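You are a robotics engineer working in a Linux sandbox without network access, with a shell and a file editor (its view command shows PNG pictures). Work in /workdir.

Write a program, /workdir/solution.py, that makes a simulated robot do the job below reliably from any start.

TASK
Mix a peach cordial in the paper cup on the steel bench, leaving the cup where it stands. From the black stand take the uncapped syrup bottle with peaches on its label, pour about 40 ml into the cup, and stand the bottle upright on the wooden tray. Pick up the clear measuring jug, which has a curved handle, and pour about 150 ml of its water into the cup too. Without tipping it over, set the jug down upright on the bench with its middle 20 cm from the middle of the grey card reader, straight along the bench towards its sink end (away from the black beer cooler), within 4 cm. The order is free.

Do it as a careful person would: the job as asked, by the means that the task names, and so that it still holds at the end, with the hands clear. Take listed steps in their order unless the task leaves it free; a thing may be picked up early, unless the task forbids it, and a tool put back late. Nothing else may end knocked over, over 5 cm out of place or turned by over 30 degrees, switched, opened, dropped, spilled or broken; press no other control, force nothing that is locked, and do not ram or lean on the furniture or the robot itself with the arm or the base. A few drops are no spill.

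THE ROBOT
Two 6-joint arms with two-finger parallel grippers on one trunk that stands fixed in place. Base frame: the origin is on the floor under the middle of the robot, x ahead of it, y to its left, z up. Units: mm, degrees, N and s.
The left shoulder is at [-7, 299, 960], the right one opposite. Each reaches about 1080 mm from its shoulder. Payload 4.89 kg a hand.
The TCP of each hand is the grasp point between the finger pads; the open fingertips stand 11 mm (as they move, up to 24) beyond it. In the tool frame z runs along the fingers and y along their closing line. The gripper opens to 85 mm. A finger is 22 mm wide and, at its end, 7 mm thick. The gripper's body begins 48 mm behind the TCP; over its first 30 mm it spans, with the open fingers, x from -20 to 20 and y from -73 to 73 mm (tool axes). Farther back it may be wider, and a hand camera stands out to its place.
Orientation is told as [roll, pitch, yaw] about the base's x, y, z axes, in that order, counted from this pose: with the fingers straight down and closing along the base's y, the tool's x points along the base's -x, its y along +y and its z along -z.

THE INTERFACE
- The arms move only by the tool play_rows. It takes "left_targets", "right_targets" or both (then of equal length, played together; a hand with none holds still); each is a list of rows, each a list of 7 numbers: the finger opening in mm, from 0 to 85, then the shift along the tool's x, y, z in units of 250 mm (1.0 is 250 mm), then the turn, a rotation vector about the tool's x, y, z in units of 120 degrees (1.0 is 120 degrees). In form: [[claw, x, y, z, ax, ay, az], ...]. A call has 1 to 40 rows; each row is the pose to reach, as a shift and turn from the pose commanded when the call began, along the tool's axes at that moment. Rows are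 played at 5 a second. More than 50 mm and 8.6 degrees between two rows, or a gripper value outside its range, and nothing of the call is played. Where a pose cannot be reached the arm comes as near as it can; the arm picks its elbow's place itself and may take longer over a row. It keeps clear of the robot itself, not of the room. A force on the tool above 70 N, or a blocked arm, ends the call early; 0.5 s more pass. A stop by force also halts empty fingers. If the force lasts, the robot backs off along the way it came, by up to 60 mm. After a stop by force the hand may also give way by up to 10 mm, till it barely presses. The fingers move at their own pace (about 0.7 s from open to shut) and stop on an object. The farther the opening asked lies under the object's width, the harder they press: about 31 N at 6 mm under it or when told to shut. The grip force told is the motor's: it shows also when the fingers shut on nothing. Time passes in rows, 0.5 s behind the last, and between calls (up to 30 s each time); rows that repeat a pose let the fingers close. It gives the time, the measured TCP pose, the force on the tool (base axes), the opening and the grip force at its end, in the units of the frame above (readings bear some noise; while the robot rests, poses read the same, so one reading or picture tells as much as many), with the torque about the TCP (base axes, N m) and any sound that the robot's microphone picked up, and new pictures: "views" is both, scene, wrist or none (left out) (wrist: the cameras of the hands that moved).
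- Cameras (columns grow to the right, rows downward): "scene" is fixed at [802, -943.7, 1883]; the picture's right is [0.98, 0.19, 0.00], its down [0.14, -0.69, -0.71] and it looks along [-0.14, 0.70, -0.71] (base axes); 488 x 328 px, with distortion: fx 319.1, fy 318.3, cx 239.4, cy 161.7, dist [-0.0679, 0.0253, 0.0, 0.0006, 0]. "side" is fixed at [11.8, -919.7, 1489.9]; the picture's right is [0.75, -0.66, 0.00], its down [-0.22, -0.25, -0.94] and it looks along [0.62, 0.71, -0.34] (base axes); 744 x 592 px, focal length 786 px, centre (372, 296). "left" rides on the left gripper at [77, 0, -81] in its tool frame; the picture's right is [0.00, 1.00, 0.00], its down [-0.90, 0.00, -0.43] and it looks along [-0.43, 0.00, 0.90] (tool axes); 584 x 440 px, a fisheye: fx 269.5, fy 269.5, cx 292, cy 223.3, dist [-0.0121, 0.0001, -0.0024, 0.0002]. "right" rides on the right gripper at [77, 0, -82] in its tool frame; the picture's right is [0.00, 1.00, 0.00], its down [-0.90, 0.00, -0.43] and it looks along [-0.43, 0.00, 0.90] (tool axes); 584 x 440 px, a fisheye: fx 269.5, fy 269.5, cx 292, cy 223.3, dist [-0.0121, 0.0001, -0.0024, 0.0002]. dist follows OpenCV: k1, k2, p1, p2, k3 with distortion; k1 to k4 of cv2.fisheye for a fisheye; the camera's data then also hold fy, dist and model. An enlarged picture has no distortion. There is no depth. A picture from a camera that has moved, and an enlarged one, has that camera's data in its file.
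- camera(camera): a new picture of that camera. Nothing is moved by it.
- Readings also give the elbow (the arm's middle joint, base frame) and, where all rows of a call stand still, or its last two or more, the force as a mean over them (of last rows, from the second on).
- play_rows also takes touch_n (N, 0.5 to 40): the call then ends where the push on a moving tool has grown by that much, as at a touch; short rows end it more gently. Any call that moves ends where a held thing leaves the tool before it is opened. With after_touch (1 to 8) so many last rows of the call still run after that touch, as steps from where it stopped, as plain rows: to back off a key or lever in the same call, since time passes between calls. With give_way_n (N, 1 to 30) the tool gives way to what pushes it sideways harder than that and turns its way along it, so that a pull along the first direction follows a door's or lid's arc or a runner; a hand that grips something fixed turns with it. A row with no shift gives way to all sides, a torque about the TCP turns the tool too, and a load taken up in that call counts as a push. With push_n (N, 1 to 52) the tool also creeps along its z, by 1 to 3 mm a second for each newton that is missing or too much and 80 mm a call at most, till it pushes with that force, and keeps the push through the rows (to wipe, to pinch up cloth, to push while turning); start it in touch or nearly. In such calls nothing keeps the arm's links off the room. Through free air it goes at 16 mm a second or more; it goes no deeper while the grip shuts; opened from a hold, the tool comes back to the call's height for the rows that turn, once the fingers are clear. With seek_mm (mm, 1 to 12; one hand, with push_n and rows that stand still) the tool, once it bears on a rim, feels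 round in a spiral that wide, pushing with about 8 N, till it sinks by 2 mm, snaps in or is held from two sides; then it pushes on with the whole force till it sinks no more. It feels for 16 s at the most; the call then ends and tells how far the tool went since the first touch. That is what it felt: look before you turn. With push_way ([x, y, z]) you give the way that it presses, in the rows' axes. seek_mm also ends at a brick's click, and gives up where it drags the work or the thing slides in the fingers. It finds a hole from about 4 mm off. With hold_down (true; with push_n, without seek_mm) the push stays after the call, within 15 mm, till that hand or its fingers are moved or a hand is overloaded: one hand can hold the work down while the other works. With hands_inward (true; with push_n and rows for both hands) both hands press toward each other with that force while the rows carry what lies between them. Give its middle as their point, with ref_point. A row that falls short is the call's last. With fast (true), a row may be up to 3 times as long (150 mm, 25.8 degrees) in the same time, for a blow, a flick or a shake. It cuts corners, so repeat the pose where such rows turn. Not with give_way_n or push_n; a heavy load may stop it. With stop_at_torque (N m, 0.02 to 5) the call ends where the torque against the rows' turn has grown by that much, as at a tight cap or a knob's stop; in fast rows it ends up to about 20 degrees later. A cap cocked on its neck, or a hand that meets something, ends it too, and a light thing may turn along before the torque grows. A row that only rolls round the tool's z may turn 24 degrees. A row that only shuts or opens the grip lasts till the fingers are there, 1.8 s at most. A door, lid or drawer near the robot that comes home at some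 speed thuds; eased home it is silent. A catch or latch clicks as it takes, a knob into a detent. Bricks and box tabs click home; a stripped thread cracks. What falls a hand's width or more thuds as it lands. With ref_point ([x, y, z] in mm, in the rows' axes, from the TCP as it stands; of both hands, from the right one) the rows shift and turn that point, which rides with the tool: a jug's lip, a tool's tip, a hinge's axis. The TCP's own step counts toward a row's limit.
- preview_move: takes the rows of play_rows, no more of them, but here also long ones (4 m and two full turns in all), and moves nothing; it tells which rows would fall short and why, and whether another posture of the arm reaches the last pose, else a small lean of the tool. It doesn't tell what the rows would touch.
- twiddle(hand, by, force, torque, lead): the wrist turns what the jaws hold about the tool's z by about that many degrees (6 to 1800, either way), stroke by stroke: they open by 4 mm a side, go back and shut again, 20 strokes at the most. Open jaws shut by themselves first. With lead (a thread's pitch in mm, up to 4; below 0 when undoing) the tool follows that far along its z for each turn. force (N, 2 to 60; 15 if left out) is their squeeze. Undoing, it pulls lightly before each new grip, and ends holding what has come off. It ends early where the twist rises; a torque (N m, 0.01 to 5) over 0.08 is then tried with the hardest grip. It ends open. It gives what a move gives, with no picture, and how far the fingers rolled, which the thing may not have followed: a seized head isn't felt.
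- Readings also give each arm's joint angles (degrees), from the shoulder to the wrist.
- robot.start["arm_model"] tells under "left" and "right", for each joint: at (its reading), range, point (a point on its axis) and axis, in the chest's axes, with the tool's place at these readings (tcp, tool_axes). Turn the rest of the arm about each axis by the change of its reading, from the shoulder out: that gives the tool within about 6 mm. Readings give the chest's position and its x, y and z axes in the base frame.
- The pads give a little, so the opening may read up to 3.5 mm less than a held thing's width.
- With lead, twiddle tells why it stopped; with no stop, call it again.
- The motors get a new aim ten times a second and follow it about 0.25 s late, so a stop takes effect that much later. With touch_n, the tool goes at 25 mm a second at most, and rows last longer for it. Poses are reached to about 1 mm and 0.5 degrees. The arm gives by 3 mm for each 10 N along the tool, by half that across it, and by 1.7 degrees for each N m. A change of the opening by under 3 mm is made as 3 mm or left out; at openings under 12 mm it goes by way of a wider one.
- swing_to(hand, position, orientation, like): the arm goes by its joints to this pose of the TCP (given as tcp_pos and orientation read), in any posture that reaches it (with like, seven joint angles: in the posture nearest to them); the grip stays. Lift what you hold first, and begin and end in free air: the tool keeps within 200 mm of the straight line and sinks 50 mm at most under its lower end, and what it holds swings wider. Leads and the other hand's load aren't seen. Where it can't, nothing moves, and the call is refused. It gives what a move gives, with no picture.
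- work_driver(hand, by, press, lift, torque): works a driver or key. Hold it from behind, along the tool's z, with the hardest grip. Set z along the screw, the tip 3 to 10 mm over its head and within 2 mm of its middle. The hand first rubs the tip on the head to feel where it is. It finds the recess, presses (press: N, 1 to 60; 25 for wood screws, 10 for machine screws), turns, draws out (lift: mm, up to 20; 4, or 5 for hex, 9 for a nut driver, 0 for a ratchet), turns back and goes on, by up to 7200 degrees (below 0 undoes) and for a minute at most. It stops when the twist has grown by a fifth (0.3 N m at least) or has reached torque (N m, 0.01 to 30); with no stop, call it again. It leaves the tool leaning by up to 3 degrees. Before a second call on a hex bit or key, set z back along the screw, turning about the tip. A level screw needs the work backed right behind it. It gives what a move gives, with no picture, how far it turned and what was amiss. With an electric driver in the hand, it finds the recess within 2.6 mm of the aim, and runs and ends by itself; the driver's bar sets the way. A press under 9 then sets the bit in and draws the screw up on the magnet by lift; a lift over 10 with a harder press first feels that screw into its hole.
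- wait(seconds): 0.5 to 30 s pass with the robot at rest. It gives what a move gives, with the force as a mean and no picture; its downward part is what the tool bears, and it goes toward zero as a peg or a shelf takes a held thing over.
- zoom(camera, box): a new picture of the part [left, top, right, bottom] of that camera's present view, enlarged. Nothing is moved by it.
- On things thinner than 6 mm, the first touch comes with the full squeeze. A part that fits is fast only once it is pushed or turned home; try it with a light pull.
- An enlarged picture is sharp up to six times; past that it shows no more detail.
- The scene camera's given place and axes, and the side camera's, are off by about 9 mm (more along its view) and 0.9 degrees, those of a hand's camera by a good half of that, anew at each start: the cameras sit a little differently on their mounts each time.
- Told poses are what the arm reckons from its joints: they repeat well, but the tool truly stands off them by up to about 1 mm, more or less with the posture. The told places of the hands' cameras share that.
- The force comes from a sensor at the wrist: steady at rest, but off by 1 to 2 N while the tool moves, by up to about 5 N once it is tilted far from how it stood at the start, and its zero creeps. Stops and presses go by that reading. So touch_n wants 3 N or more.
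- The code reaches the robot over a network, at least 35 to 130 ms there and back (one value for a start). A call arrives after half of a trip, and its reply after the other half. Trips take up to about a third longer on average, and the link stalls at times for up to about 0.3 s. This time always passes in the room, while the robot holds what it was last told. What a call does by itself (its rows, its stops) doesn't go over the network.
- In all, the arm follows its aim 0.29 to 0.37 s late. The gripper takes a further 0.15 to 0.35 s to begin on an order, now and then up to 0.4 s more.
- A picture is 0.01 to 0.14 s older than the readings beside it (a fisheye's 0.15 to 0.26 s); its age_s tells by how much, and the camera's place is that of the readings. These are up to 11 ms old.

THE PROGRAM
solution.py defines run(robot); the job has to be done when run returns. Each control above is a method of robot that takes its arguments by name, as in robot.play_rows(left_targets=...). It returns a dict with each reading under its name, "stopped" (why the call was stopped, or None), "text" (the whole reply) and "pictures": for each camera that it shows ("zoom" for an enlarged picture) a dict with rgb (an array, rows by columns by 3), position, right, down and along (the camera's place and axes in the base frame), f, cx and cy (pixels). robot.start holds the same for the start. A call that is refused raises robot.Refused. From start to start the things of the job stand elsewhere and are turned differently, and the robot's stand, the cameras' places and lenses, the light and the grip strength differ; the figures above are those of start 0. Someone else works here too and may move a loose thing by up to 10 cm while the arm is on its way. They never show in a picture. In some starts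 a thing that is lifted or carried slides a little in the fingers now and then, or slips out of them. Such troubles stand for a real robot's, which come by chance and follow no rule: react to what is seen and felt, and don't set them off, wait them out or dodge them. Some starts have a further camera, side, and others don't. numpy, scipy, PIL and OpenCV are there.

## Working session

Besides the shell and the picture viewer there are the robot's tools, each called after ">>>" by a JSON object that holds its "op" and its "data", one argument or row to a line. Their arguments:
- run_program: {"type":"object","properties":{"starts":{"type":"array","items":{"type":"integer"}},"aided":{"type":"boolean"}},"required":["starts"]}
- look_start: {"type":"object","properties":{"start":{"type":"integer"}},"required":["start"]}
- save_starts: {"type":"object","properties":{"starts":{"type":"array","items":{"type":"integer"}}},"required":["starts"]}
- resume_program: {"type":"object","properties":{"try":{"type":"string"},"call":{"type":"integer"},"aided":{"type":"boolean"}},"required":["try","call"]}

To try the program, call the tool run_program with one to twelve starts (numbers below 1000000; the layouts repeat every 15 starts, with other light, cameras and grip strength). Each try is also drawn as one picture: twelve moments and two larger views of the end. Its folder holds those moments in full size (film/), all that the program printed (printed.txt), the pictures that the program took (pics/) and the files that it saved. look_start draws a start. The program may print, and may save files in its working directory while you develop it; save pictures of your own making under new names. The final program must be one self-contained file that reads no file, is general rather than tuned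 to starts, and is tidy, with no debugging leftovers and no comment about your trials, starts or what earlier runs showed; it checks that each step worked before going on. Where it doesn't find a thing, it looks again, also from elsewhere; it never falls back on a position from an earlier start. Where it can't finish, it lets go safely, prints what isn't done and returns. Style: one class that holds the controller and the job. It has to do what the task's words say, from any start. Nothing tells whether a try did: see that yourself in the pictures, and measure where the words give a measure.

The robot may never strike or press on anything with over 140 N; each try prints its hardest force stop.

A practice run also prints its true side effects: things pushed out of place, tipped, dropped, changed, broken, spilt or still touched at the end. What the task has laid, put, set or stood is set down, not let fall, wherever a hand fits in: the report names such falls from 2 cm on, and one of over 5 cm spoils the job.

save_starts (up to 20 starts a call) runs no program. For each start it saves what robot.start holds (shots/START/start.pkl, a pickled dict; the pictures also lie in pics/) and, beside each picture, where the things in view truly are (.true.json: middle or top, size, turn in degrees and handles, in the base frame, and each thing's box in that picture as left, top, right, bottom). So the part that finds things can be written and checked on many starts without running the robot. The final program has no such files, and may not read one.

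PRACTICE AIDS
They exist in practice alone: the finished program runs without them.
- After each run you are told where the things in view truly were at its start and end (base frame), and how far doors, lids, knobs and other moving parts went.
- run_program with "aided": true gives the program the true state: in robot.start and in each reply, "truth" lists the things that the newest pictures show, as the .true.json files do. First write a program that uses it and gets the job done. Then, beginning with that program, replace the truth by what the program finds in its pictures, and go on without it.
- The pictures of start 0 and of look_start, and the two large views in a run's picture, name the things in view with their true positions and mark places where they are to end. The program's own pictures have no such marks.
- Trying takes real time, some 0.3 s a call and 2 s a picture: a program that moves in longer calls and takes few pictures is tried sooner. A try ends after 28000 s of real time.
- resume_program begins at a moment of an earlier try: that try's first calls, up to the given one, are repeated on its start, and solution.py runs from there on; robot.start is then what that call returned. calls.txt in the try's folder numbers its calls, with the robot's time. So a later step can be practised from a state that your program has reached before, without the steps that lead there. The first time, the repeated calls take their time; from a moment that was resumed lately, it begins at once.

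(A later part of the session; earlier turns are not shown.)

>>> {"op": "run_program", "data": {
  "starts": [100,101,102,103,104,105,106,107,108,109,110,111],
  "aided": true
}}

```text
start 100: the program ran to its end; ended at 466 s after 233 calls; force stops 0; side effects: none; picture: runs/025_start100/film.png
truly, at the start (base frame, mm): peach syrup bottle middle [616.0, 431.0, 1058.0], turned -48.0 degrees; paper cup middle [373.0, 69.0, 956.0], turned -82.0 degrees; serving tray top [813.0, -360.0, 909.0], turned -91.0 degrees; measuring jug middle [539.0, -344.0, 972.0], turned 98.0 degrees; steel work bench top [620.0, -460.0, 900.0], turned -90.0 degrees; card reader cancel key middle [606.0, 161.0, 925.0], slid to -0.0 (shut 0.0, open 2.0); card reader zero key middle [606.0, 145.0, 925.0], slid to -0.0 (shut 0.0, open 2.0); card reader enter key middle [606.0, 128.0, 925.0], slid to -0.0 (shut 0.0, open 2.0); card reader seven key middle [623.0, 161.0, 928.0], slid to -0.0 (shut 0.0, open 2.0); card reader eight key middle [623.0, 145.0, 928.0], slid to -0.0 (shut 0.0, open 2.0); card reader nine key middle [623.0, 128.0, 928.0], slid to -0.0 (shut 0.0, open 2.0); card reader four key middle [639.0, 161.0, 931.0], slid to -0.0 (shut 0.0, open 2.0); card reader five key middle [639.0, 145.0, 931.0], slid to -0.0 (shut 0.0, open 2.0); card reader six key middle [639.0, 128.0, 931.0], slid to -0.0 (shut 0.0, open 2.0); card reader one key middle [655.0, 161.0, 934.0], slid to -0.0 (shut 0.0, open 2.0); card reader two key middle [655.0, 145.0, 934.0], slid to -0.0 (shut 0.0, open 2.0)
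truly, at the end (base frame, mm): peach syrup bottle middle [836.0, -365.0, 1067.0], turned -118.0 degrees; paper cup middle [373.0, 69.0, 956.0], turned -82.0 degrees; serving tray top [813.0, -360.0, 909.0], turned -91.0 degrees; measuring jug middle [678.0, -44.0, 972.0], turned 130.0 degrees; steel work bench top [620.0, -460.0, 900.0], turned -90.0 degrees; chilled water tap handle middle [403.0, 598.0, 1339.0], turned to 0.0 degrees (shut 0.0, open 48.0); beer tap handle middle [403.0, 683.0, 1345.0], turned to 0.0 degrees (shut 0.0, open 48.0)
truly, parts that move: card reader cancel key slides from 0 (shut) to 2 (open) mm: -0 at the start, -0 to -0 on the way, -0 at the end; card reader zero key slides from 0 (shut) to 2 (open) mm: -0 at the start, -0 to -0 on the way, -0 at the end; card reader enter key slides from 0 (shut) to 2 (open) mm: -0 at the start, -0 to -0 on the way, -0 at the end; card reader seven key slides from 0 (shut) to 2 (open) mm: -0 at the start, -0 to -0 on the way, -0 at the end; card reader eight key slides from 0 (shut) to 2 (open) mm: -0 at the start, -0 to -0 on the way, -0 at the end; card reader nine key slides from 0 (shut) to 2 (open) mm: -0 at the start, -0 to -0 on the way, -0 at the end; card reader four key slides from 0 (shut) to 2 (open) mm: -0 at the start, -0 to -0 on the way, -0 at the end; card reader five key slides from 0 (shut) to 2 (open) mm: -0 at the start, -0 to -0 on the way, -0 at the end
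add water: there is no room to take the jug
add water: there is no room to take the jug
add water: there is no room to take the jug
add water: there is no room to take the jug
add water: there is no room to take the jug
add water: there is no room to take the jug
add water: there is no room to take the jug
add water: there is no room to take the jug
add water: there is no room to take the jug
Not done: add water

start 101: the program ran to its end; ended at 547 s after 318 calls; force stops 0; side effects: none; picture: runs/025_start101/film.png
truly, at the start (base frame, mm): peach syrup bottle middle [766.0, 381.0, 1058.0], turned -48.0 degrees; paper cup middle [616.0, 80.0, 956.0], turned 104.0 degrees; serving tray top [960.0, -475.0, 909.0], turned -90.0 degrees; measuring jug middle [564.0, -470.0, 972.0], turned 5.0 degrees; steel work bench top [770.0, -510.0, 900.0], turned -90.0 degrees; card reader cancel key middle [555.0, -213.0, 925.0], slid to -0.0 (shut 0.0, open 2.0); card reader seven key middle [572.0, -213.0, 928.0], slid to -0.0 (shut 0.0, open 2.0); card reader four key middle [588.0, -213.0, 931.0], slid to -0.0 (shut 0.0, open 2.0); card reader zero key middle [555.0, -229.0, 925.0], slid to -0.0 (shut 0.0, open 2.0)
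truly, at the end (base frame, mm): peach syrup bottle middle [966.0, -476.0, 1067.0], turned -114.0 degrees; paper cup middle [616.0, 80.0, 956.0], turned 104.0 degrees; serving tray top [960.0, -475.0, 909.0], turned -90.0 degrees; measuring jug middle [626.0, -433.0, 972.0], turned -71.0 degrees; steel work bench top [770.0, -510.0, 900.0], turned -90.0 degrees; chilled water tap handle middle [553.0, 548.0, 1339.0], turned to 0.0 degrees (shut 0.0, open 48.0)
truly, parts that move: card reader cancel key slides from 0 (shut) to 2 (open) mm: -0 at the start, -0 to -0 on the way, -0 at the end; card reader seven key slides from 0 (shut) to 2 (open) mm: -0 at the start, -0 to -0 on the way, -0 at the end; card reader four key slides from 0 (shut) to 2 (open) mm: -0 at the start, -0 to -0 on the way, -0 at the end; card reader zero key slides from 0 (shut) to 2 (open) mm: -0 at the start, -0 to -0 on the way, -0 at the end; chilled water tap handle turns from 0 (shut) to 48 (open) degrees: 0 at the start, 0 to 0 on the way, 0 at the end; water flow lever turns from 0 (shut) to 90 (open) degrees: 80 at the start, 80 to 80 on the way, 80 at the end; card reader enter key slides from 0 (shut) to 2 (open) mm: -0 at the start, -0 to -0 on the way, -0 at the end; card reader nine key slides from 0 (shut) to 2 (open) mm: -0 at the start, -0 to -0 on the way, -0 at the end
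[354] IN HAND jug [  4.   -1.1 -16.2] tilt 12 told 0 z 29 w 14.0
Done: 41 ml of syrup and 147 ml of water.

start 102: the program ran to its end; ended at 476 s after 309 calls; force stops 0; side effects: none; picture: runs/025_start102/film.png
truly, at the start (base frame, mm): peach syrup bottle middle [766.0, 331.0, 1058.0], turned -48.0 degrees; paper cup middle [724.0, 96.0, 956.0], turned -51.0 degrees; serving tray top [884.0, -513.0, 909.0], turned 90.0 degrees; measuring jug middle [516.0, -382.0, 972.0], turned 7.0 degrees; steel work bench top [770.0, -560.0, 900.0], turned -90.0 degrees; beer tap handle middle [553.0, 583.0, 1345.0], turned to 0.0 degrees (shut 0.0, open 48.0); chilled water tap handle middle [553.0, 498.0, 1339.0], turned to 0.0 degrees (shut 0.0, open 48.0); beer flow lever middle [585.0, 548.0, 1274.0], turned to 80.0 degrees (shut 0.0, open 90.0); water flow lever middle [585.0, 463.0, 1274.0], turned to 80.0 degrees (shut 0.0, open 90.0); ham sandwich sign middle [306.0, 838.0, 1289.0], turned -30.0 degrees; wooden sign holder middle [304.0, 832.0, 1228.0], turned -30.0 degrees; faceted tumbler middle [546.0, 501.0, 1021.0], turned -80.0 degrees; paper towel middle [569.0, 538.0, 971.0], its own corners [[496.0, 675.0, 973.0], [496.0, 419.0, 947.0], [642.0, 412.0, 950.0], [642.0, 675.0, 974.0]], 96% lying open; pan bagna sign middle [159.0, 847.0, 1271.0], turned -20.0 degrees; wooden sign holder middle [157.0, 843.0, 1228.0], turned -20.0 degrees; shallow steel pan middle [385.0, 985.0, 1233.0], turned -92.0 degrees
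truly, at the end (base frame, mm): peach syrup bottle middle [892.0, -514.0, 1067.0], turned -134.0 degrees; paper cup middle [724.0, 96.0, 956.0], turned -51.0 degrees; serving tray top [884.0, -513.0, 909.0], turned 90.0 degrees; measuring jug middle [593.0, -261.0, 972.0], turned -51.0 degrees; steel work bench top [770.0, -560.0, 900.0], turned -90.0 degrees; chilled water tap handle middle [553.0, 498.0, 1339.0], turned to 0.0 degrees (shut 0.0, open 48.0); water flow lever middle [585.0, 463.0, 1274.0], turned to 80.0 degrees (shut 0.0, open 90.0); beer flow lever middle [585.0, 548.0, 1274.0], turned to 80.0 degrees (shut 0.0, open 90.0); beer tap handle middle [553.0, 583.0, 1345.0], turned to 0.0 degrees (shut 0.0, open 48.0)
truly, parts that move: beer tap handle turns from 0 (shut) to 48 (open) degrees: 0 at the start, 0 to 0 on the way, 0 at the end; chilled water tap handle turns from 0 (shut) to 48 (open) degrees: 0 at the start, 0 to 0 on the way, 0 at the end; beer flow lever turns from 0 (shut) to 90 (open) degrees: 80 at the start, 80 to 80 on the way, 80 at the end; water flow lever turns from 0 (shut) to 90 (open) degrees: 80 at the start, 80 to 80 on the way, 80 at the end; card reader cancel key slides from 0 (shut) to 2 (open) mm: -0 at the start, -0 to -0 on the way, -0 at the end; card reader seven key slides from 0 (shut) to 2 (open) mm: -0 at the start, -0 to -0 on the way, -0 at the end; card reader four key slides from 0 (shut) to 2 (open) mm: -0 at the start, -0 to -0 on the way, -0 at the end; card reader one key slides from 0 (shut) to 2 (open) mm: -0 at the start, -0 to -0 on the way, -0 at the end
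[415] IN HAND jug [  1.4  -0.7 -16.5] tilt 3 told 0 z 29 w 10.0
Done: 40 ml of syrup and 151 ml of water.

start 103: the program ran to its end; ended at 694 s after 402 calls; force stops 0; side effects: none; picture: runs/025_start103/film.png
truly, at the start (base frame, mm): peach syrup bottle middle [766.0, 431.0, 1058.0], turned -48.0 degrees; paper cup middle [595.0, 246.0, 956.0], turned 157.0 degrees; serving tray top [926.0, -366.0, 909.0], turned 96.0 degrees; measuring jug middle [642.0, -260.0, 972.0], turned -89.0 degrees; steel work bench top [770.0, -460.0, 900.0], turned -90.0 degrees; water flow lever middle [585.0, 563.0, 1274.0], turned to 80.0 degrees (shut 0.0, open 90.0); chilled water tap handle middle [553.0, 598.0, 1339.0], turned to 0.0 degrees (shut 0.0, open 48.0); card reader cancel key middle [694.0, 178.0, 925.0], slid to -0.0 (shut 0.0, open 2.0)
truly, at the end (base frame, mm): peach syrup bottle middle [929.0, -369.0, 1067.0], turned -131.0 degrees; paper cup middle [595.0, 246.0, 956.0], turned 157.0 degrees; serving tray top [926.0, -366.0, 909.0], turned 96.0 degrees; measuring jug middle [762.0, -32.0, 972.0], turned 130.0 degrees; steel work bench top [770.0, -460.0, 900.0], turned -90.0 degrees; water flow lever middle [585.0, 563.0, 1274.0], turned to 80.0 degrees (shut 0.0, open 90.0); chilled water tap handle middle [553.0, 598.0, 1339.0], turned to 0.0 degrees (shut 0.0, open 48.0)
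truly, parts that move: water flow lever turns from 0 (shut) to 90 (open) degrees: 80 at the start, 80 to 80 on the way, 80 at the end; chilled water tap handle turns from 0 (shut) to 48 (open) degrees: 0 at the start, 0 to 0 on the way, 0 at the end; card reader cancel key slides from 0 (shut) to 2 (open) mm: -0 at the start, -0 to -0 on the way, -0 at the end; card reader seven key slides from 0 (shut) to 2 (open) mm: -0 at the start, -0 to -0 on the way, -0 at the end; card reader zero key slides from 0 (shut) to 2 (open) mm: -0 at the start, -0 to -0 on the way, -0 at the end; card reader four key slides from 0 (shut) to 2 (open) mm: -0 at the start, -0 to -0 on the way, -0 at the end; card reader eight key slides from 0 (shut) to 2 (open) mm: -0 at the start, -0 to -0 on the way, -0 at the end; card reader enter key slides from 0 (shut) to 2 (open) mm: -0 at the start, -0 to -0 on the way, -0 at the end
add water: there is no way to pour from the jug
Done: 39 ml of syrup and 147 ml of water.

start 104: the program ran to its end; ended at 541 s after 328 calls; force stops 0; side effects: none; picture: runs/025_start104/film.png
truly, at the start (base frame, mm): peach syrup bottle middle [716.0, 431.0, 1058.0], turned -48.0 degrees; paper cup middle [461.0, 98.0, 956.0], turned 91.0 degrees; serving tray top [910.0, -425.0, 909.0], turned -90.0 degrees; measuring jug middle [549.0, -214.0, 972.0], turned 172.0 degrees; steel work bench top [720.0, -460.0, 900.0], turned -90.0 degrees; card reader three key middle [461.0, -99.0, 934.0], slid to -0.0 (shut 0.0, open 2.0); card reader six key middle [445.0, -99.0, 931.0], slid to -0.0 (shut 0.0, open 2.0); card reader nine key middle [429.0, -99.0, 928.0], slid to -0.0 (shut 0.0, open 2.0); card reader enter key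 middle [412.0, -99.0, 925.0], slid to -0.0 (shut 0.0, open 2.0); card reader two key middle [461.0, -82.0, 934.0], slid to -0.0 (shut 0.0, open 2.0); card reader five key middle [445.0, -82.0, 931.0], slid to -0.0 (shut 0.0, open 2.0); card reader eight key middle [429.0, -82.0, 928.0], slid to -0.0 (shut 0.0, open 2.0); card reader zero key middle [412.0, -82.0, 925.0], slid to -0.0 (shut 0.0, open 2.0); card reader one key middle [461.0, -66.0, 934.0], slid to -0.0 (shut 0.0, open 2.0); card reader four key middle [445.0, -66.0, 931.0], slid to -0.0 (shut 0.0, open 2.0); card reader seven key middle [429.0, -66.0, 928.0], slid to -0.0 (shut 0.0, open 2.0)
truly, at the end (base frame, mm): peach syrup bottle middle [910.0, -427.0, 1067.0], turned -151.0 degrees; paper cup middle [461.0, 98.0, 956.0], turned 91.0 degrees; serving tray top [910.0, -425.0, 909.0], turned -90.0 degrees; measuring jug middle [482.0, -277.0, 972.0], turned 169.0 degrees; steel work bench top [720.0, -460.0, 900.0], turned -90.0 degrees; water flow lever middle [536.0, 563.0, 1274.0], turned to 80.0 degrees (shut 0.0, open 90.0); chilled water tap handle middle [503.0, 598.0, 1339.0], turned to 0.0 degrees (shut 0.0, open 48.0); card reader enter key middle [412.0, -99.0, 925.0], slid to -0.0 (shut 0.0, open 2.0); card reader nine key middle [429.0, -99.0, 928.0], slid to -0.0 (shut 0.0, open 2.0)
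truly, parts that move: card reader three key slides from 0 (shut) to 2 (open) mm: -0 at the start, -0 to -0 on the way, -0 at the end; card reader six key slides from 0 (shut) to 2 (open) mm: -0 at the start, -0 to -0 on the way, -0 at the end; card reader nine key slides from 0 (shut) to 2 (open) mm: -0 at the start, -0 to -0 on the way, -0 at the end; card reader enter key slides from 0 (shut) to 2 (open) mm: -0 at the start, -0 to -0 on the way, -0 at the end; card reader two key slides from 0 (shut) to 2 (open) mm: -0 at the start, -0 to -0 on the way, -0 at the end; card reader five key slides from 0 (shut) to 2 (open) mm: -0 at the start, -0 to -0 on the way, -0 at the end; card reader eight key slides from 0 (shut) to 2 (open) mm: -0 at the start, -0 to -0 on the way, -0 at the end; card reader zero key slides from 0 (shut) to 2 (open) mm: -0 at the start, -0 to -0 on the way, -0 at the end
[88] IN HAND bottle [ -0.5   2.4 -17.1] tilt 1 told 1 z 29 w 29.2
[498] IN HAND jug [  2.4  -5.9 -17.3] tilt 5 told 0 z 30 w 10.0
[505] IN HAND jug [  1.9  -4.7 -22.2] tilt 7 told 0 z 30 w 10.0
Done: 40 ml of syrup and 149 ml of water.

start 105: the program ran to its end; ended at 549 s after 325 calls; force stops 0; side effects: none; picture: runs/025_start105/film.png
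truly, at the start (base frame, mm): peach syrup bottle middle [766.0, 381.0, 1058.0], turned -48.0 degrees; paper cup middle [699.0, 121.0, 956.0], turned 103.0 degrees; serving tray top [960.0, -475.0, 909.0], turned -90.0 degrees; measuring jug middle [590.0, -212.0, 972.0], turned 4.0 degrees; steel work bench top [770.0, -510.0, 900.0], turned -90.0 degrees; chilled water tap handle middle [553.0, 548.0, 1339.0], turned to 0.0 degrees (shut 0.0, open 48.0); beer tap handle middle [553.0, 633.0, 1345.0], turned to 0.0 degrees (shut 0.0, open 48.0); beer flow lever middle [586.0, 598.0, 1274.0], turned to 80.0 degrees (shut 0.0, open 90.0); water flow lever middle [586.0, 513.0, 1274.0], turned to 80.0 degrees (shut 0.0, open 90.0); faceted tumbler middle [546.0, 551.0, 1021.0], turned -80.0 degrees; card reader enter key middle [624.0, -105.0, 925.0], slid to -0.0 (shut 0.0, open 2.0); card reader nine key middle [641.0, -105.0, 928.0], slid to -0.0 (shut 0.0, open 2.0); card reader zero key middle [624.0, -88.0, 925.0], slid to -0.0 (shut 0.0, open 2.0); card reader six key middle [657.0, -105.0, 931.0], slid to -0.0 (shut 0.0, open 2.0); paper towel middle [569.0, 588.0, 971.0], its own corners [[496.0, 725.0, 973.0], [496.0, 469.0, 947.0], [642.0, 462.0, 950.0], [642.0, 725.0, 974.0]], 96% lying open; card reader eight key middle [641.0, -88.0, 928.0], slid to -0.0 (shut 0.0, open 2.0)
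truly, at the end (base frame, mm): peach syrup bottle middle [963.0, -478.0, 1067.0], turned -159.0 degrees; paper cup middle [699.0, 121.0, 956.0], turned 103.0 degrees; serving tray top [960.0, -475.0, 909.0], turned -90.0 degrees; measuring jug middle [700.0, -293.0, 972.0], turned -51.0 degrees; steel work bench top [770.0, -510.0, 900.0], turned -90.0 degrees; chilled water tap handle middle [553.0, 548.0, 1339.0], turned to 0.0 degrees (shut 0.0, open 48.0); water flow lever middle [586.0, 513.0, 1274.0], turned to 80.0 degrees (shut 0.0, open 90.0)
truly, parts that move: chilled water tap handle turns from 0 (shut) to 48 (open) degrees: 0 at the start, 0 to 0 on the way, 0 at the end; beer tap handle turns from 0 (shut) to 48 (open) degrees: 0 at the start, 0 to 0 on the way, 0 at the end; beer flow lever turns from 0 (shut) to 90 (open) degrees: 80 at the start, 80 to 80 on the way, 80 at the end; water flow lever turns from 0 (shut) to 90 (open) degrees: 80 at the start, 80 to 80 on the way, 80 at the end; card reader enter key slides from 0 (shut) to 2 (open) mm: -0 at the start, -0 to -0 on the way, -0 at the end; card reader nine key slides from 0 (shut) to 2 (open) mm: -0 at the start, -0 to -0 on the way, -0 at the end; card reader zero key slides from 0 (shut) to 2 (open) mm: -0 at the start, -0 to -0 on the way, -0 at the end; card reader six key slides from 0 (shut) to 2 (open) mm: -0 at the start, -0 to -0 on the way, -0 at the end
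Done: 42 ml of syrup and 148 ml of water.

start 106: the program ran to its end; ended at 554 s after 354 calls; force stops 0; side effects: none; picture: runs/025_start106/film.png
truly, at the start (base frame, mm): peach syrup bottle middle [766.0, 381.0, 1058.0], turned -48.0 degrees; paper cup middle [690.0, 108.0, 956.0], turned 79.0 degrees; serving tray top [926.0, -500.0, 909.0], turned 0.0 degrees; measuring jug middle [516.0, -424.0, 972.0], turned 18.0 degrees; steel work bench top [770.0, -510.0, 900.0], turned -90.0 degrees; card reader cancel key middle [508.0, -47.0, 925.0], slid to -0.0 (shut 0.0, open 2.0); card reader seven key middle [525.0, -47.0, 928.0], slid to -0.0 (shut 0.0, open 2.0); card reader zero key middle [508.0, -63.0, 925.0], slid to -0.0 (shut 0.0, open 2.0); card reader four key middle [541.0, -47.0, 931.0], slid to -0.0 (shut 0.0, open 2.0); card reader eight key middle [525.0, -63.0, 928.0], slid to -0.0 (shut 0.0, open 2.0); card reader enter key middle [508.0, -80.0, 925.0], slid to -0.0 (shut 0.0, open 2.0); card reader one key middle [557.0, -47.0, 934.0], slid to -0.0 (shut 0.0, open 2.0); card reader five key middle [541.0, -63.0, 931.0], slid to -0.0 (shut 0.0, open 2.0); card reader nine key middle [525.0, -80.0, 928.0], slid to -0.0 (shut 0.0, open 2.0); card reader two key middle [557.0, -63.0, 934.0], slid to -0.0 (shut 0.0, open 2.0); card reader six key middle [541.0, -80.0, 931.0], slid to -0.0 (shut 0.0, open 2.0)
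truly, at the end (base frame, mm): peach syrup bottle middle [929.0, -504.0, 1067.0], turned -124.0 degrees; paper cup middle [690.0, 108.0, 956.0], turned 79.0 degrees; serving tray top [926.0, -500.0, 909.0], turned 0.0 degrees; measuring jug middle [585.0, -271.0, 972.0], turned -61.0 degrees; steel work bench top [770.0, -510.0, 900.0], turned -90.0 degrees; chilled water tap handle middle [553.0, 548.0, 1339.0], turned to 0.0 degrees (shut 0.0, open 48.0); water flow lever middle [585.0, 513.0, 1274.0], turned to 80.0 degrees (shut 0.0, open 90.0)
truly, parts that move: card reader cancel key slides from 0 (shut) to 2 (open) mm: -0 at the start, -0 to -0 on the way, -0 at the end; card reader seven key slides from 0 (shut) to 2 (open) mm: -0 at the start, -0 to -0 on the way, -0 at the end; card reader zero key slides from 0 (shut) to 2 (open) mm: -0 at the start, -0 to -0 on the way, -0 at the end; card reader four key slides from 0 (shut) to 2 (open) mm: -0 at the start, -0 to -0 on the way, -0 at the end; card reader eight key slides from 0 (shut) to 2 (open) mm: -0 at the start, -0 to -0 on the way, -0 at the end; card reader enter key slides from 0 (shut) to 2 (open) mm: -0 at the start, -0 to -0 on the way, -0 at the end; card reader one key slides from 0 (shut) to 2 (open) mm: -0 at the start, -0 to -0 on the way, -0 at the end; card reader five key slides from 0 (shut) to 2 (open) mm: -0 at the start, -0 to -0 on the way, -0 at the end
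[455] MOVED jug [ 752.1 -101.   979. ] -> [747.2 -96.5 973. ] yaw -62.0 -58.0 tilt 0 tcp dist [672, 100]
stand jug by reader: the jug has slipped in the right hand
Done: 42 ml of syrup and 147 ml of water.

start 107: the program ran to its end; ended at 510 s after 323 calls; force stops 0; side effects: none; picture: runs/025_start107/film.png
truly, at the start (base frame, mm): peach syrup bottle middle [766.0, 481.0, 1058.0], turned -48.0 degrees; paper cup middle [573.0, 78.0, 956.0], turned 1.0 degrees; serving tray top [998.0, -336.0, 909.0], turned 91.0 degrees; measuring jug middle [578.0, -349.0, 972.0], turned 5.0 degrees; steel work bench top [770.0, -410.0, 900.0], turned -90.0 degrees
truly, at the end (base frame, mm): peach syrup bottle middle [1002.0, -339.0, 1067.0], turned -129.0 degrees; paper cup middle [573.0, 78.0, 956.0], turned 1.0 degrees; serving tray top [998.0, -336.0, 909.0], turned 91.0 degrees; measuring jug middle [593.0, -274.0, 972.0], turned -31.0 degrees; steel work bench top [770.0, -410.0, 900.0], turned -90.0 degrees
truly, parts that move: card reader four key slides from 0 (shut) to 2 (open) mm: -0 at the start, -0 to -0 on the way, -0 at the end; card reader one key slides from 0 (shut) to 2 (open) mm: -0 at the start, -0 to -0 on the way, -0 at the end; card reader eight key slides from 0 (shut) to 2 (open) mm: -0 at the start, -0 to -0 on the way, -0 at the end; card reader five key slides from 0 (shut) to 2 (open) mm: -0 at the start, -0 to -0 on the way, -0 at the end; card reader two key slides from 0 (shut) to 2 (open) mm: -0 at the start, -0 to -0 on the way, -0 at the end; card reader nine key slides from 0 (shut) to 2 (open) mm: -0 at the start, -0 to -0 on the way, -0 at the end; card reader six key slides from 0 (shut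) to 2 (open) mm: -0 at the start, -0 to -0 on the way, -0 at the end; card reader three key slides from 0 (shut) to 2 (open) mm: -0 at the start, -0 to -0 on the way, -0 at the end
[159] see cup 0.00  REJECTED
[159] see cup 0.00  REJECTED
[159] see cup 0.00  REJECTED
Done: 37 ml of syrup and 149 ml of water.

start 108: the program ran to its end; ended at 510 s after 338 calls; force stops 0; side effects: none; picture: runs/025_start108/film.png
truly, at the start (base frame, mm): peach syrup bottle middle [766.0, 431.0, 1058.0], turned -48.0 degrees; paper cup middle [552.0, 240.0, 956.0], turned -124.0 degrees; serving tray top [987.0, -404.0, 909.0], turned 94.0 degrees; measuring jug middle [568.0, -339.0, 972.0], turned 87.0 degrees; steel work bench top [770.0, -460.0, 900.0], turned -90.0 degrees; card reader enter key middle [604.0, -68.0, 925.0], slid to -0.0 (shut 0.0, open 2.0); card reader nine key middle [621.0, -68.0, 928.0], slid to -0.0 (shut 0.0, open 2.0); card reader six key middle [637.0, -68.0, 931.0], slid to -0.0 (shut 0.0, open 2.0); card reader zero key middle [604.0, -51.0, 925.0], slid to -0.0 (shut 0.0, open 2.0); card reader three key middle [653.0, -68.0, 934.0], slid to -0.0 (shut 0.0, open 2.0); card reader eight key middle [621.0, -51.0, 928.0], slid to -0.0 (shut 0.0, open 2.0); card reader five key middle [637.0, -51.0, 931.0], slid to -0.0 (shut 0.0, open 2.0); card reader two key middle [653.0, -51.0, 934.0], slid to -0.0 (shut 0.0, open 2.0); card reader cancel key middle [604.0, -35.0, 925.0], slid to -0.0 (shut 0.0, open 2.0); card reader seven key middle [621.0, -35.0, 928.0], slid to -0.0 (shut 0.0, open 2.0); card reader four key middle [637.0, -35.0, 931.0], slid to -0.0 (shut 0.0, open 2.0)
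truly, at the end (base frame, mm): peach syrup bottle middle [1001.0, -415.0, 1067.0], turned -161.0 degrees; paper cup middle [552.0, 240.0, 956.0], turned -124.0 degrees; serving tray top [987.0, -404.0, 909.0], turned 94.0 degrees; measuring jug middle [674.0, -244.0, 972.0], turned 109.0 degrees; steel work bench top [770.0, -460.0, 900.0], turned -90.0 degrees; chilled water tap handle middle [553.0, 598.0, 1339.0], turned to 0.0 degrees (shut 0.0, open 48.0)
truly, parts that move: card reader enter key slides from 0 (shut) to 2 (open) mm: -0 at the start, -0 to -0 on the way, -0 at the end; card reader nine key slides from 0 (shut) to 2 (open) mm: -0 at the start, -0 to -0 on the way, -0 at the end; card reader six key slides from 0 (shut) to 2 (open) mm: -0 at the start, -0 to -0 on the way, -0 at the end; card reader zero key slides from 0 (shut) to 2 (open) mm: -0 at the start, -0 to -0 on the way, -0 at the end; card reader three key slides from 0 (shut) to 2 (open) mm: -0 at the start, -0 to -0 on the way, -0 at the end; card reader eight key slides from 0 (shut) to 2 (open) mm: -0 at the start, -0 to -0 on the way, -0 at the end; card reader five key slides from 0 (shut) to 2 (open) mm: -0 at the start, -0 to -0 on the way, -0 at the end; card reader two key slides from 0 (shut) to 2 (open) mm: -0 at the start, -0 to -0 on the way, -0 at the end
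[306] MOVED bottle [ 980. -402. 1070.] -> [1002. -416. 1067.] yaw -158.0 -161.0 tilt 1 tcp dist [977, 18]
Done: 42 ml of syrup and 148 ml of water.

start 109: the program ran to its end; ended at 592 s after 343 calls; force stops 0; side effects: none; picture: runs/025_start109/film.png
truly, at the start (base frame, mm): peach syrup bottle middle [766.0, 381.0, 1058.0], turned -48.0 degrees; paper cup middle [701.0, 148.0, 956.0], turned -7.0 degrees; serving tray top [960.0, -475.0, 909.0], turned -90.0 degrees; measuring jug middle [617.0, -320.0, 972.0], turned 94.0 degrees; steel work bench top [770.0, -510.0, 900.0], turned -90.0 degrees
truly, at the end (base frame, mm): peach syrup bottle middle [963.0, -476.0, 1067.0], turned -139.0 degrees; paper cup middle [701.0, 148.0, 956.0], turned -7.0 degrees; serving tray top [960.0, -475.0, 909.0], turned -90.0 degrees; measuring jug middle [951.0, -161.0, 972.0], turned 70.0 degrees; steel work bench top [770.0, -510.0, 900.0], turned -90.0 degrees; chilled water tap handle middle [553.0, 548.0, 1339.0], turned to 0.0 degrees (shut 0.0, open 48.0); water flow lever middle [585.0, 513.0, 1274.0], turned to 80.0 degrees (shut 0.0, open 90.0)
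truly, parts that move: chilled water tap handle turns from 0 (shut) to 48 (open) degrees: 0 at the start, 0 to 0 on the way, 0 at the end; water flow lever turns from 0 (shut) to 90 (open) degrees: 80 at the start, 80 to 80 on the way, 80 at the end; card reader cancel key slides from 0 (shut) to 2 (open) mm: -0 at the start, -0 to -0 on the way, -0 at the end; card reader zero key slides from 0 (shut) to 2 (open) mm: -0 at the start, -0 to -0 on the way, -0 at the end; card reader enter key slides from 0 (shut) to 2 (open) mm: -0 at the start, -0 to -0 on the way, -0 at the end; card reader seven key slides from 0 (shut) to 2 (open) mm: -0 at the start, -0 to -0 on the way, -0 at the end; beer tap handle turns from 0 (shut) to 48 (open) degrees: 0 at the start, 0 to 0 on the way, 0 at the end; beer flow lever turns from 0 (shut) to 90 (open) degrees: 80 at the start, 80 to 80 on the way, 80 at the end
Done: 36 ml of syrup and 145 ml of water.

start 110: the program ran to its end; ended at 490 s after 314 calls; force stops 0; side effects: none; picture: runs/025_start110/film.png
truly, at the start (base frame, mm): peach syrup bottle middle [766.0, 381.0, 1058.0], turned -48.0 degrees; paper cup middle [586.0, 190.0, 956.0], turned -82.0 degrees; serving tray top [966.0, -410.0, 909.0], turned -90.0 degrees; measuring jug middle [499.0, -366.0, 972.0], turned -84.0 degrees; steel work bench top [770.0, -510.0, 900.0], turned -90.0 degrees; card reader cancel key middle [489.0, -20.0, 925.0], slid to -0.0 (shut 0.0, open 2.0); card reader seven key middle [506.0, -20.0, 928.0], slid to -0.0 (shut 0.0, open 2.0); card reader four key middle [522.0, -20.0, 931.0], slid to -0.0 (shut 0.0, open 2.0); card reader zero key middle [489.0, -36.0, 925.0], slid to -0.0 (shut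 0.0, open 2.0); card reader eight key middle [506.0, -36.0, 928.0], slid to -0.0 (shut 0.0, open 2.0); card reader one key middle [538.0, -20.0, 934.0], slid to -0.0 (shut 0.0, open 2.0); card reader five key middle [522.0, -36.0, 931.0], slid to -0.0 (shut 0.0, open 2.0); card reader enter key middle [489.0, -53.0, 925.0], slid to -0.0 (shut 0.0, open 2.0); card reader nine key middle [506.0, -53.0, 928.0], slid to -0.0 (shut 0.0, open 2.0); card reader two key middle [538.0, -36.0, 934.0], slid to -0.0 (shut 0.0, open 2.0); card reader six key middle [522.0, -53.0, 931.0], slid to -0.0 (shut 0.0, open 2.0)
truly, at the end (base frame, mm): peach syrup bottle middle [973.0, -409.0, 1067.0], turned -113.0 degrees; paper cup middle [586.0, 190.0, 956.0], turned -82.0 degrees; serving tray top [966.0, -410.0, 909.0], turned -90.0 degrees; measuring jug middle [558.0, -230.0, 972.0], turned 162.0 degrees; steel work bench top [770.0, -510.0, 900.0], turned -90.0 degrees; chilled water tap handle middle [553.0, 548.0, 1339.0], turned to 0.0 degrees (shut 0.0, open 48.0); water flow lever middle [586.0, 513.0, 1274.0], turned to 80.0 degrees (shut 0.0, open 90.0)
truly, parts that move: card reader cancel key slides from 0 (shut) to 2 (open) mm: -0 at the start, -0 to -0 on the way, -0 at the end; card reader seven key slides from 0 (shut) to 2 (open) mm: -0 at the start, -0 to -0 on the way, -0 at the end; card reader four key slides from 0 (shut) to 2 (open) mm: -0 at the start, -0 to -0 on the way, -0 at the end; card reader zero key slides from 0 (shut) to 2 (open) mm: -0 at the start, -0 to -0 on the way, -0 at the end; card reader eight key slides from 0 (shut) to 2 (open) mm: -0 at the start, -0 to -0 on the way, -0 at the end; card reader one key slides from 0 (shut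) to 2 (open) mm: -0 at the start, -0 to -0 on the way, -0 at the end; card reader five key slides from 0 (shut) to 2 (open) mm: -0 at the start, -0 to -0 on the way, -0 at the end; card reader enter key slides from 0 (shut) to 2 (open) mm: -0 at the start, -0 to -0 on the way, -0 at the end
Done: 39 ml of syrup and 146 ml of water.

start 111: the program ran to its end; ended at 513 s after 304 calls; force stops 0; side effects: none; picture: runs/025_start111/film.png
truly, at the start (base frame, mm): peach syrup bottle middle [766.0, 331.0, 1058.0], turned -48.0 degrees; paper cup middle [538.0, 152.0, 956.0], turned 81.0 degrees; serving tray top [917.0, -541.0, 909.0], turned -170.0 degrees; measuring jug middle [554.0, -199.0, 972.0], turned -120.0 degrees; steel work bench top [770.0, -560.0, 900.0], turned -90.0 degrees; beer tap handle middle [553.0, 583.0, 1345.0], turned to 0.0 degrees (shut 0.0, open 48.0); chilled water tap handle middle [553.0, 498.0, 1339.0], turned to 0.0 degrees (shut 0.0, open 48.0); water flow lever middle [586.0, 463.0, 1274.0], turned to 80.0 degrees (shut 0.0, open 90.0); wooden sign holder middle [304.0, 832.0, 1228.0], turned -30.0 degrees; ham sandwich sign middle [306.0, 838.0, 1289.0], turned -30.0 degrees; faceted tumbler middle [546.0, 501.0, 1021.0], turned -80.0 degrees; paper towel middle [569.0, 538.0, 971.0], its own corners [[496.0, 675.0, 973.0], [496.0, 419.0, 947.0], [642.0, 412.0, 950.0], [642.0, 675.0, 974.0]], 96% lying open; shallow steel pan middle [385.0, 985.0, 1233.0], turned -92.0 degrees; card reader enter key middle [625.0, -27.0, 925.0], slid to -0.0 (shut 0.0, open 2.0); card reader nine key middle [642.0, -27.0, 928.0], slid to -0.0 (shut 0.0, open 2.0); card reader six key middle [658.0, -27.0,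 931.0], slid to -0.0 (shut 0.0, open 2.0)
truly, at the end (base frame, mm): peach syrup bottle middle [921.0, -550.0, 1067.0], turned -57.0 degrees; paper cup middle [538.0, 152.0, 956.0], turned 81.0 degrees; serving tray top [917.0, -541.0, 909.0], turned -170.0 degrees; measuring jug middle [692.0, -210.0, 972.0], turned 160.0 degrees; steel work bench top [770.0, -560.0, 900.0], turned -90.0 degrees; chilled water tap handle middle [553.0, 498.0, 1339.0], turned to 0.0 degrees (shut 0.0, open 48.0); water flow lever middle [586.0, 463.0, 1274.0], turned to 80.0 degrees (shut 0.0, open 90.0); beer tap handle middle [553.0, 583.0, 1345.0], turned to 0.0 degrees (shut 0.0, open 48.0)
truly, parts that move: beer tap handle turns from 0 (shut) to 48 (open) degrees: 0 at the start, 0 to 0 on the way, 0 at the end; chilled water tap handle turns from 0 (shut) to 48 (open) degrees: 0 at the start, 0 to 0 on the way, 0 at the end; water flow lever turns from 0 (shut) to 90 (open) degrees: 80 at the start, 80 to 80 on the way, 80 at the end; card reader enter key slides from 0 (shut) to 2 (open) mm: -0 at the start, -0 to -0 on the way, -0 at the end; card reader nine key slides from 0 (shut) to 2 (open) mm: -0 at the start, -0 to -0 on the way, -0 at the end; card reader six key slides from 0 (shut) to 2 (open) mm: -0 at the start, -0 to -0 on the way, -0 at the end; card reader zero key slides from 0 (shut) to 2 (open) mm: -0 at the start, -0 to -0 on the way, -0 at the end; card reader three key slides from 0 (shut) to 2 (open) mm: -0 at the start, -0 to -0 on the way, -0 at the end
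Done: 41 ml of syrup and 148 ml of water.
```

```bash
cd /workdir; cut -c1-200 runs/025_start100/log.txt; echo; cut -c1-200 runs/025_start108/log.txt | head -40; grep -c . v/d3.txt; grep -v "^Done\|^==\|rows" v/d3.txt | uniq -c
```

```text
[38] see cup 0.51 [373.2  70.8] 0 err [0.2 1.8] 
[38] see jug 0.38 [ 540.5 -358.8] 98 err [-0.6 -0.3] -0 
[38] see bottle 0.54 [612.6 435.6] 0 err [-3.4  4.6] 
[58] room [261. 288.   0.] 0.0 cpu 13
[88] picked bottle left w 31.4 N 6.8
[123] carried 6.8/-0 6.8/-0 7.1/-0 7.5/-0 7.7/-0
[130] release left [531.3 -18.3 900.6] 31.4
[162] see bottle 0.76 [535.3 -17.9] 0 err [4.3 2.1] 
[170] IN HAND bottle [-4.   0.7 -0.4] tilt 0 told 0 z 0 w 74.9
[173] picked bottle right w 74.9 N 6.5
[189] carried 11.1/-0
[194] way 150 -90
 81.6:0(31) 89.6:0(28) 90.3:0(29) 91.0:0(30) 91.7:0(32) 92.4:0(31) 93.1:0(31) 93.8:0(30) 94.5:0(30) 95.2:0(29) 95.9:0(29) 96.6:0(33) 97.3:0(29) 98.0:10(88) 98.3:15(95) 98.4:24(93) 98.3:31(95)
 89.1:43(94)
[274] carried 9.6/-0 8.9/-0 9.0/-0 8.4/-0 9.1/-0
[282] touch [0.2, -2.9, -6.6] z 10
[283] release right [ 840.1 -363.3  909.6] 74.2
add water: there is no room to take the jug
add water: there is no room to take the jug
add water: there is no room to take the jug
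add water: there is no room to take the jug
add water: there is no room to take the jug
add water: there is no room to take the jug
add water: there is no room to take the jug
add water: there is no room to take the jug
add water: there is no room to take the jug
[401] IN HAND jug [ 1.6 -3.4 -2.7] tilt 3 told 0 z 29 w 9.6
[403] picked jug right w 9.6 N 5.2
[428] carried 6.9/-0 6.8/-0 7.9/-0 7.7/-0
[435] touch [-0.4, -2.7, -4.8] z 4
[437] release right [686.8 -59.3 904.4] 9.6
Not done: add water
[466] end cpu 207

[37] see jug 0.52 [ 566.8 -353.9] 87 err [-0.4 -0.2] -0 
[57] room [411. 285.   0.] 0.0 cpu 12
[86] picked bottle left w 31.2 N 6.0
[103] carried 6.2/-0 6.0/-0
[110] touch [1.2, 0.3, -3.0] z 0
[112] release left [726.  205.1 899.6] 31.2
[144] see bottle 0.81 [728.4 206.3] 0 err [3.4 2.3] 
[152] IN HAND bottle [-4.5  0.1  0.1] tilt 0 told 0 z 0 w 76.4
[155] picked bottle right w 76.4 N 6.6
[170] SLID bottle [0. 5.]
[171] carried 3.8/-0
[179] way 140 -90
 81.4:0(34)[188] SLID bottle [-3.  5.]
[188] IN HAND bottle [-8.1  0.1  3.4] tilt 89 told 90 z 146 w 76.4
 89.4:0(32) 90.1:0(33) 90.8:0(33) 91.5:0(31) 92.2:0(32) 92.9:0(34) 93.6:0(32) 94.3:0(33) 95.0:0(33) 95.7:0(34) 96.4:0(33) 97.1:0(32) 97.8:0(31) 98.5:0(35) 99.2:4(81) 99.7:8(96) 100.1:16(99) 100.2:22(9
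 90.9:35(91) 98.9:35(92) 99.2:36(91) 99.5:36(92) 99.8:36(99) 100.1:38(94) 100.4:40(90)
 91.2:42(99)
[245] SLID bottle [-3.  0.]
[287] IN HAND bottle [-4.  -0.4  3.5] tilt 0 told 0 z 60 w 76.4
[288] SLID bottle [-6.  0.]
[294] SLID bottle [0. 9.]
[295] IN HAND bottle [-10.1  -0.2  -0.9] tilt 9 told 0 z 40 w 76.4
[295] carried 2.4/3 2.8/3 2.2/3 2.4/3 2.7/3 2.6/3 2.2/6 2.7/-0
[302] touch [4.5, -0.1, 0.6] z 13
[304] release right [ 989.3 -407.3  913.2] 76.4
[306] MOVED bottle [ 980. -402. 1070.] -> [1002. -416. 1067.] yaw -158.0 -161.0 tilt 1 tcp dist [977, 18]
[338] IN HAND jug [ 1.  -2.7 -3.2] tilt 3 told 0 z 29 w 9.9
[340] picked jug right w 9.9 N 5.5
[385] carried 2.8/-0 2.9/-0 3.2/-0 3.8/-0 4.3/-0 4.4/-0
[390] way 350 180
 43.0:43(96) 51.0:41(95) 52.0:42(94) 53.0:41(94) 54.0:41(94) 55.0:43(94) 56.0:40(82) 57.0:-(48)
 49.0:55(96) 57.0:58(97) 58.0:66(87) 59.0:80(93) 60.0:94(90) 60.9:111(89) 61.5:128(98) 61.7:139(95) 61.8:149(96) 62.0:156(96) 62.2:163(97) 62.3:168(94) 62.6:173(94) 62.9:178(93) 63.2:182(99) 63.5:189(
 54.3:190(92)
[475] carried 2.4/-0 2.4/-0 1.8/-0 1.7/-0 1.5/-0 1.6/-0
[482] touch [2.9, -1.0, -0.3] z 4
[484] release right [ 677.  -259.8  904.7] 9.9
[486] MOVED jug [ 678.3 -257.1  975. ] -> [ 678.8 -257.9  972. ] yaw 107.0 109.0 tilt 0 tcp dist [724, 96]
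Done: 42 ml of syrup and 148 ml of water.
[510] end cpu 38
154
      1 stand jug by reader: there is no way to set the jug down
      9 add water: there is no room to take the jug
      9 stand jug by reader: there is no room to take the jug
      1 Not done: add water, stand jug by reader
```

```bash
cd /workdir && cat t20.py; grep camera runs/025_start108/calls.txt | awk '{printf "%s:%s ",$1,$2}'; echo; ls runs/025_start108/pics | grep "_right.png" | tr '\n' ' '
```

```text
from t15 import *
def sc(name,v,tool,g,ch): return {'bottle':M.outline_scores,'jug':M.rim_scores}[name](v,*M.slipped(M.compose(tool,g.in_tool),g.hinge,ch))
for run in A or sorted(MO):
    for q in held(run):
        name=q['name']; R=M.SLIPS[name]; w=10 if name=='jug' else 31 if 'left' in q['hand'] else 75
        t,f,tool=q['items'][0]; v=CV(run,f,w); g=q['g'] or max(M.HANDLE_GRIPS[:2],key=lambda g:sc(name,v,tool,g,R.first).max())
        S=sc(name,v,tool,g,R.first); off=R.first[S.argmax()]*[1,1,1,0,0,0]; slip=np.zeros(6); o=[]; lo=S.max(); t0=time.time()
        for t,f,tool in q['items'][1:]:
            S=sc(name,CV(run,f,w),tool,g,off+R.later); b=np.argmax(S-0.004*np.abs(R.later[:,2]-slip[2])); lo=min(lo,S[b])
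            ch=(np.abs(R.later[b]-slip)>R.changes)&(S[b]>R.least); slip=np.where(ch,R.later[b],slip)
            if ch.any(): o.append('%s:%.0f,%.0f'%(t.split('.')[0],slip[2],slip[4]))
        if o or lo<.35: print(run[2]+run[9:],w,'off %.0f min %.0f'%(off[2],lo*100),*o,flush=True)
5:7.1 8:10.7 11:15.7 14:19.4 18:24.3 21:27.7 24:32.5 27:35.6 48:82.4 51:85.7 55:95.2 58:102.7 81:152.2 84:155.5 92:170.3 102:187.9 144:210.8 161:226.9 167:245.1 171:253.6 174:260.9 177:268.4 180:275.8 183:283.0 186:288.4 190:294.0 201:312.8 210:325.3 215:336.4 218:339.6 226:354.4 229:361.7 232:368.6 235:375.2 238:381.6 241:384.9 249:396.7 267:407.6 302:431.3 307:442.8 310:449.2 313:455.8 316:463.2 319:470.7 322:474.9 
000_right.png 021_right.png 025_right.png 028_right.png 032_right.png 100_right.png 103_right.png 113_right.png 125_right.png 169_right.png 187_right.png 194_right.png 199_right.png 202_right.png 206_right.png 209_right.png 213_right.png 216_right.png 220_right.png 233_right.png 242_right.png 248_right.png 251_right.png 260_right.png 263_right.png 267_right.png 270_right.png 273_right.png 276_right.png 285_right.png 303_right.png 340_right.png 345_right.png 348_right.png 352_right.png 355_right.png 358_right.png 361_right.png 
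```

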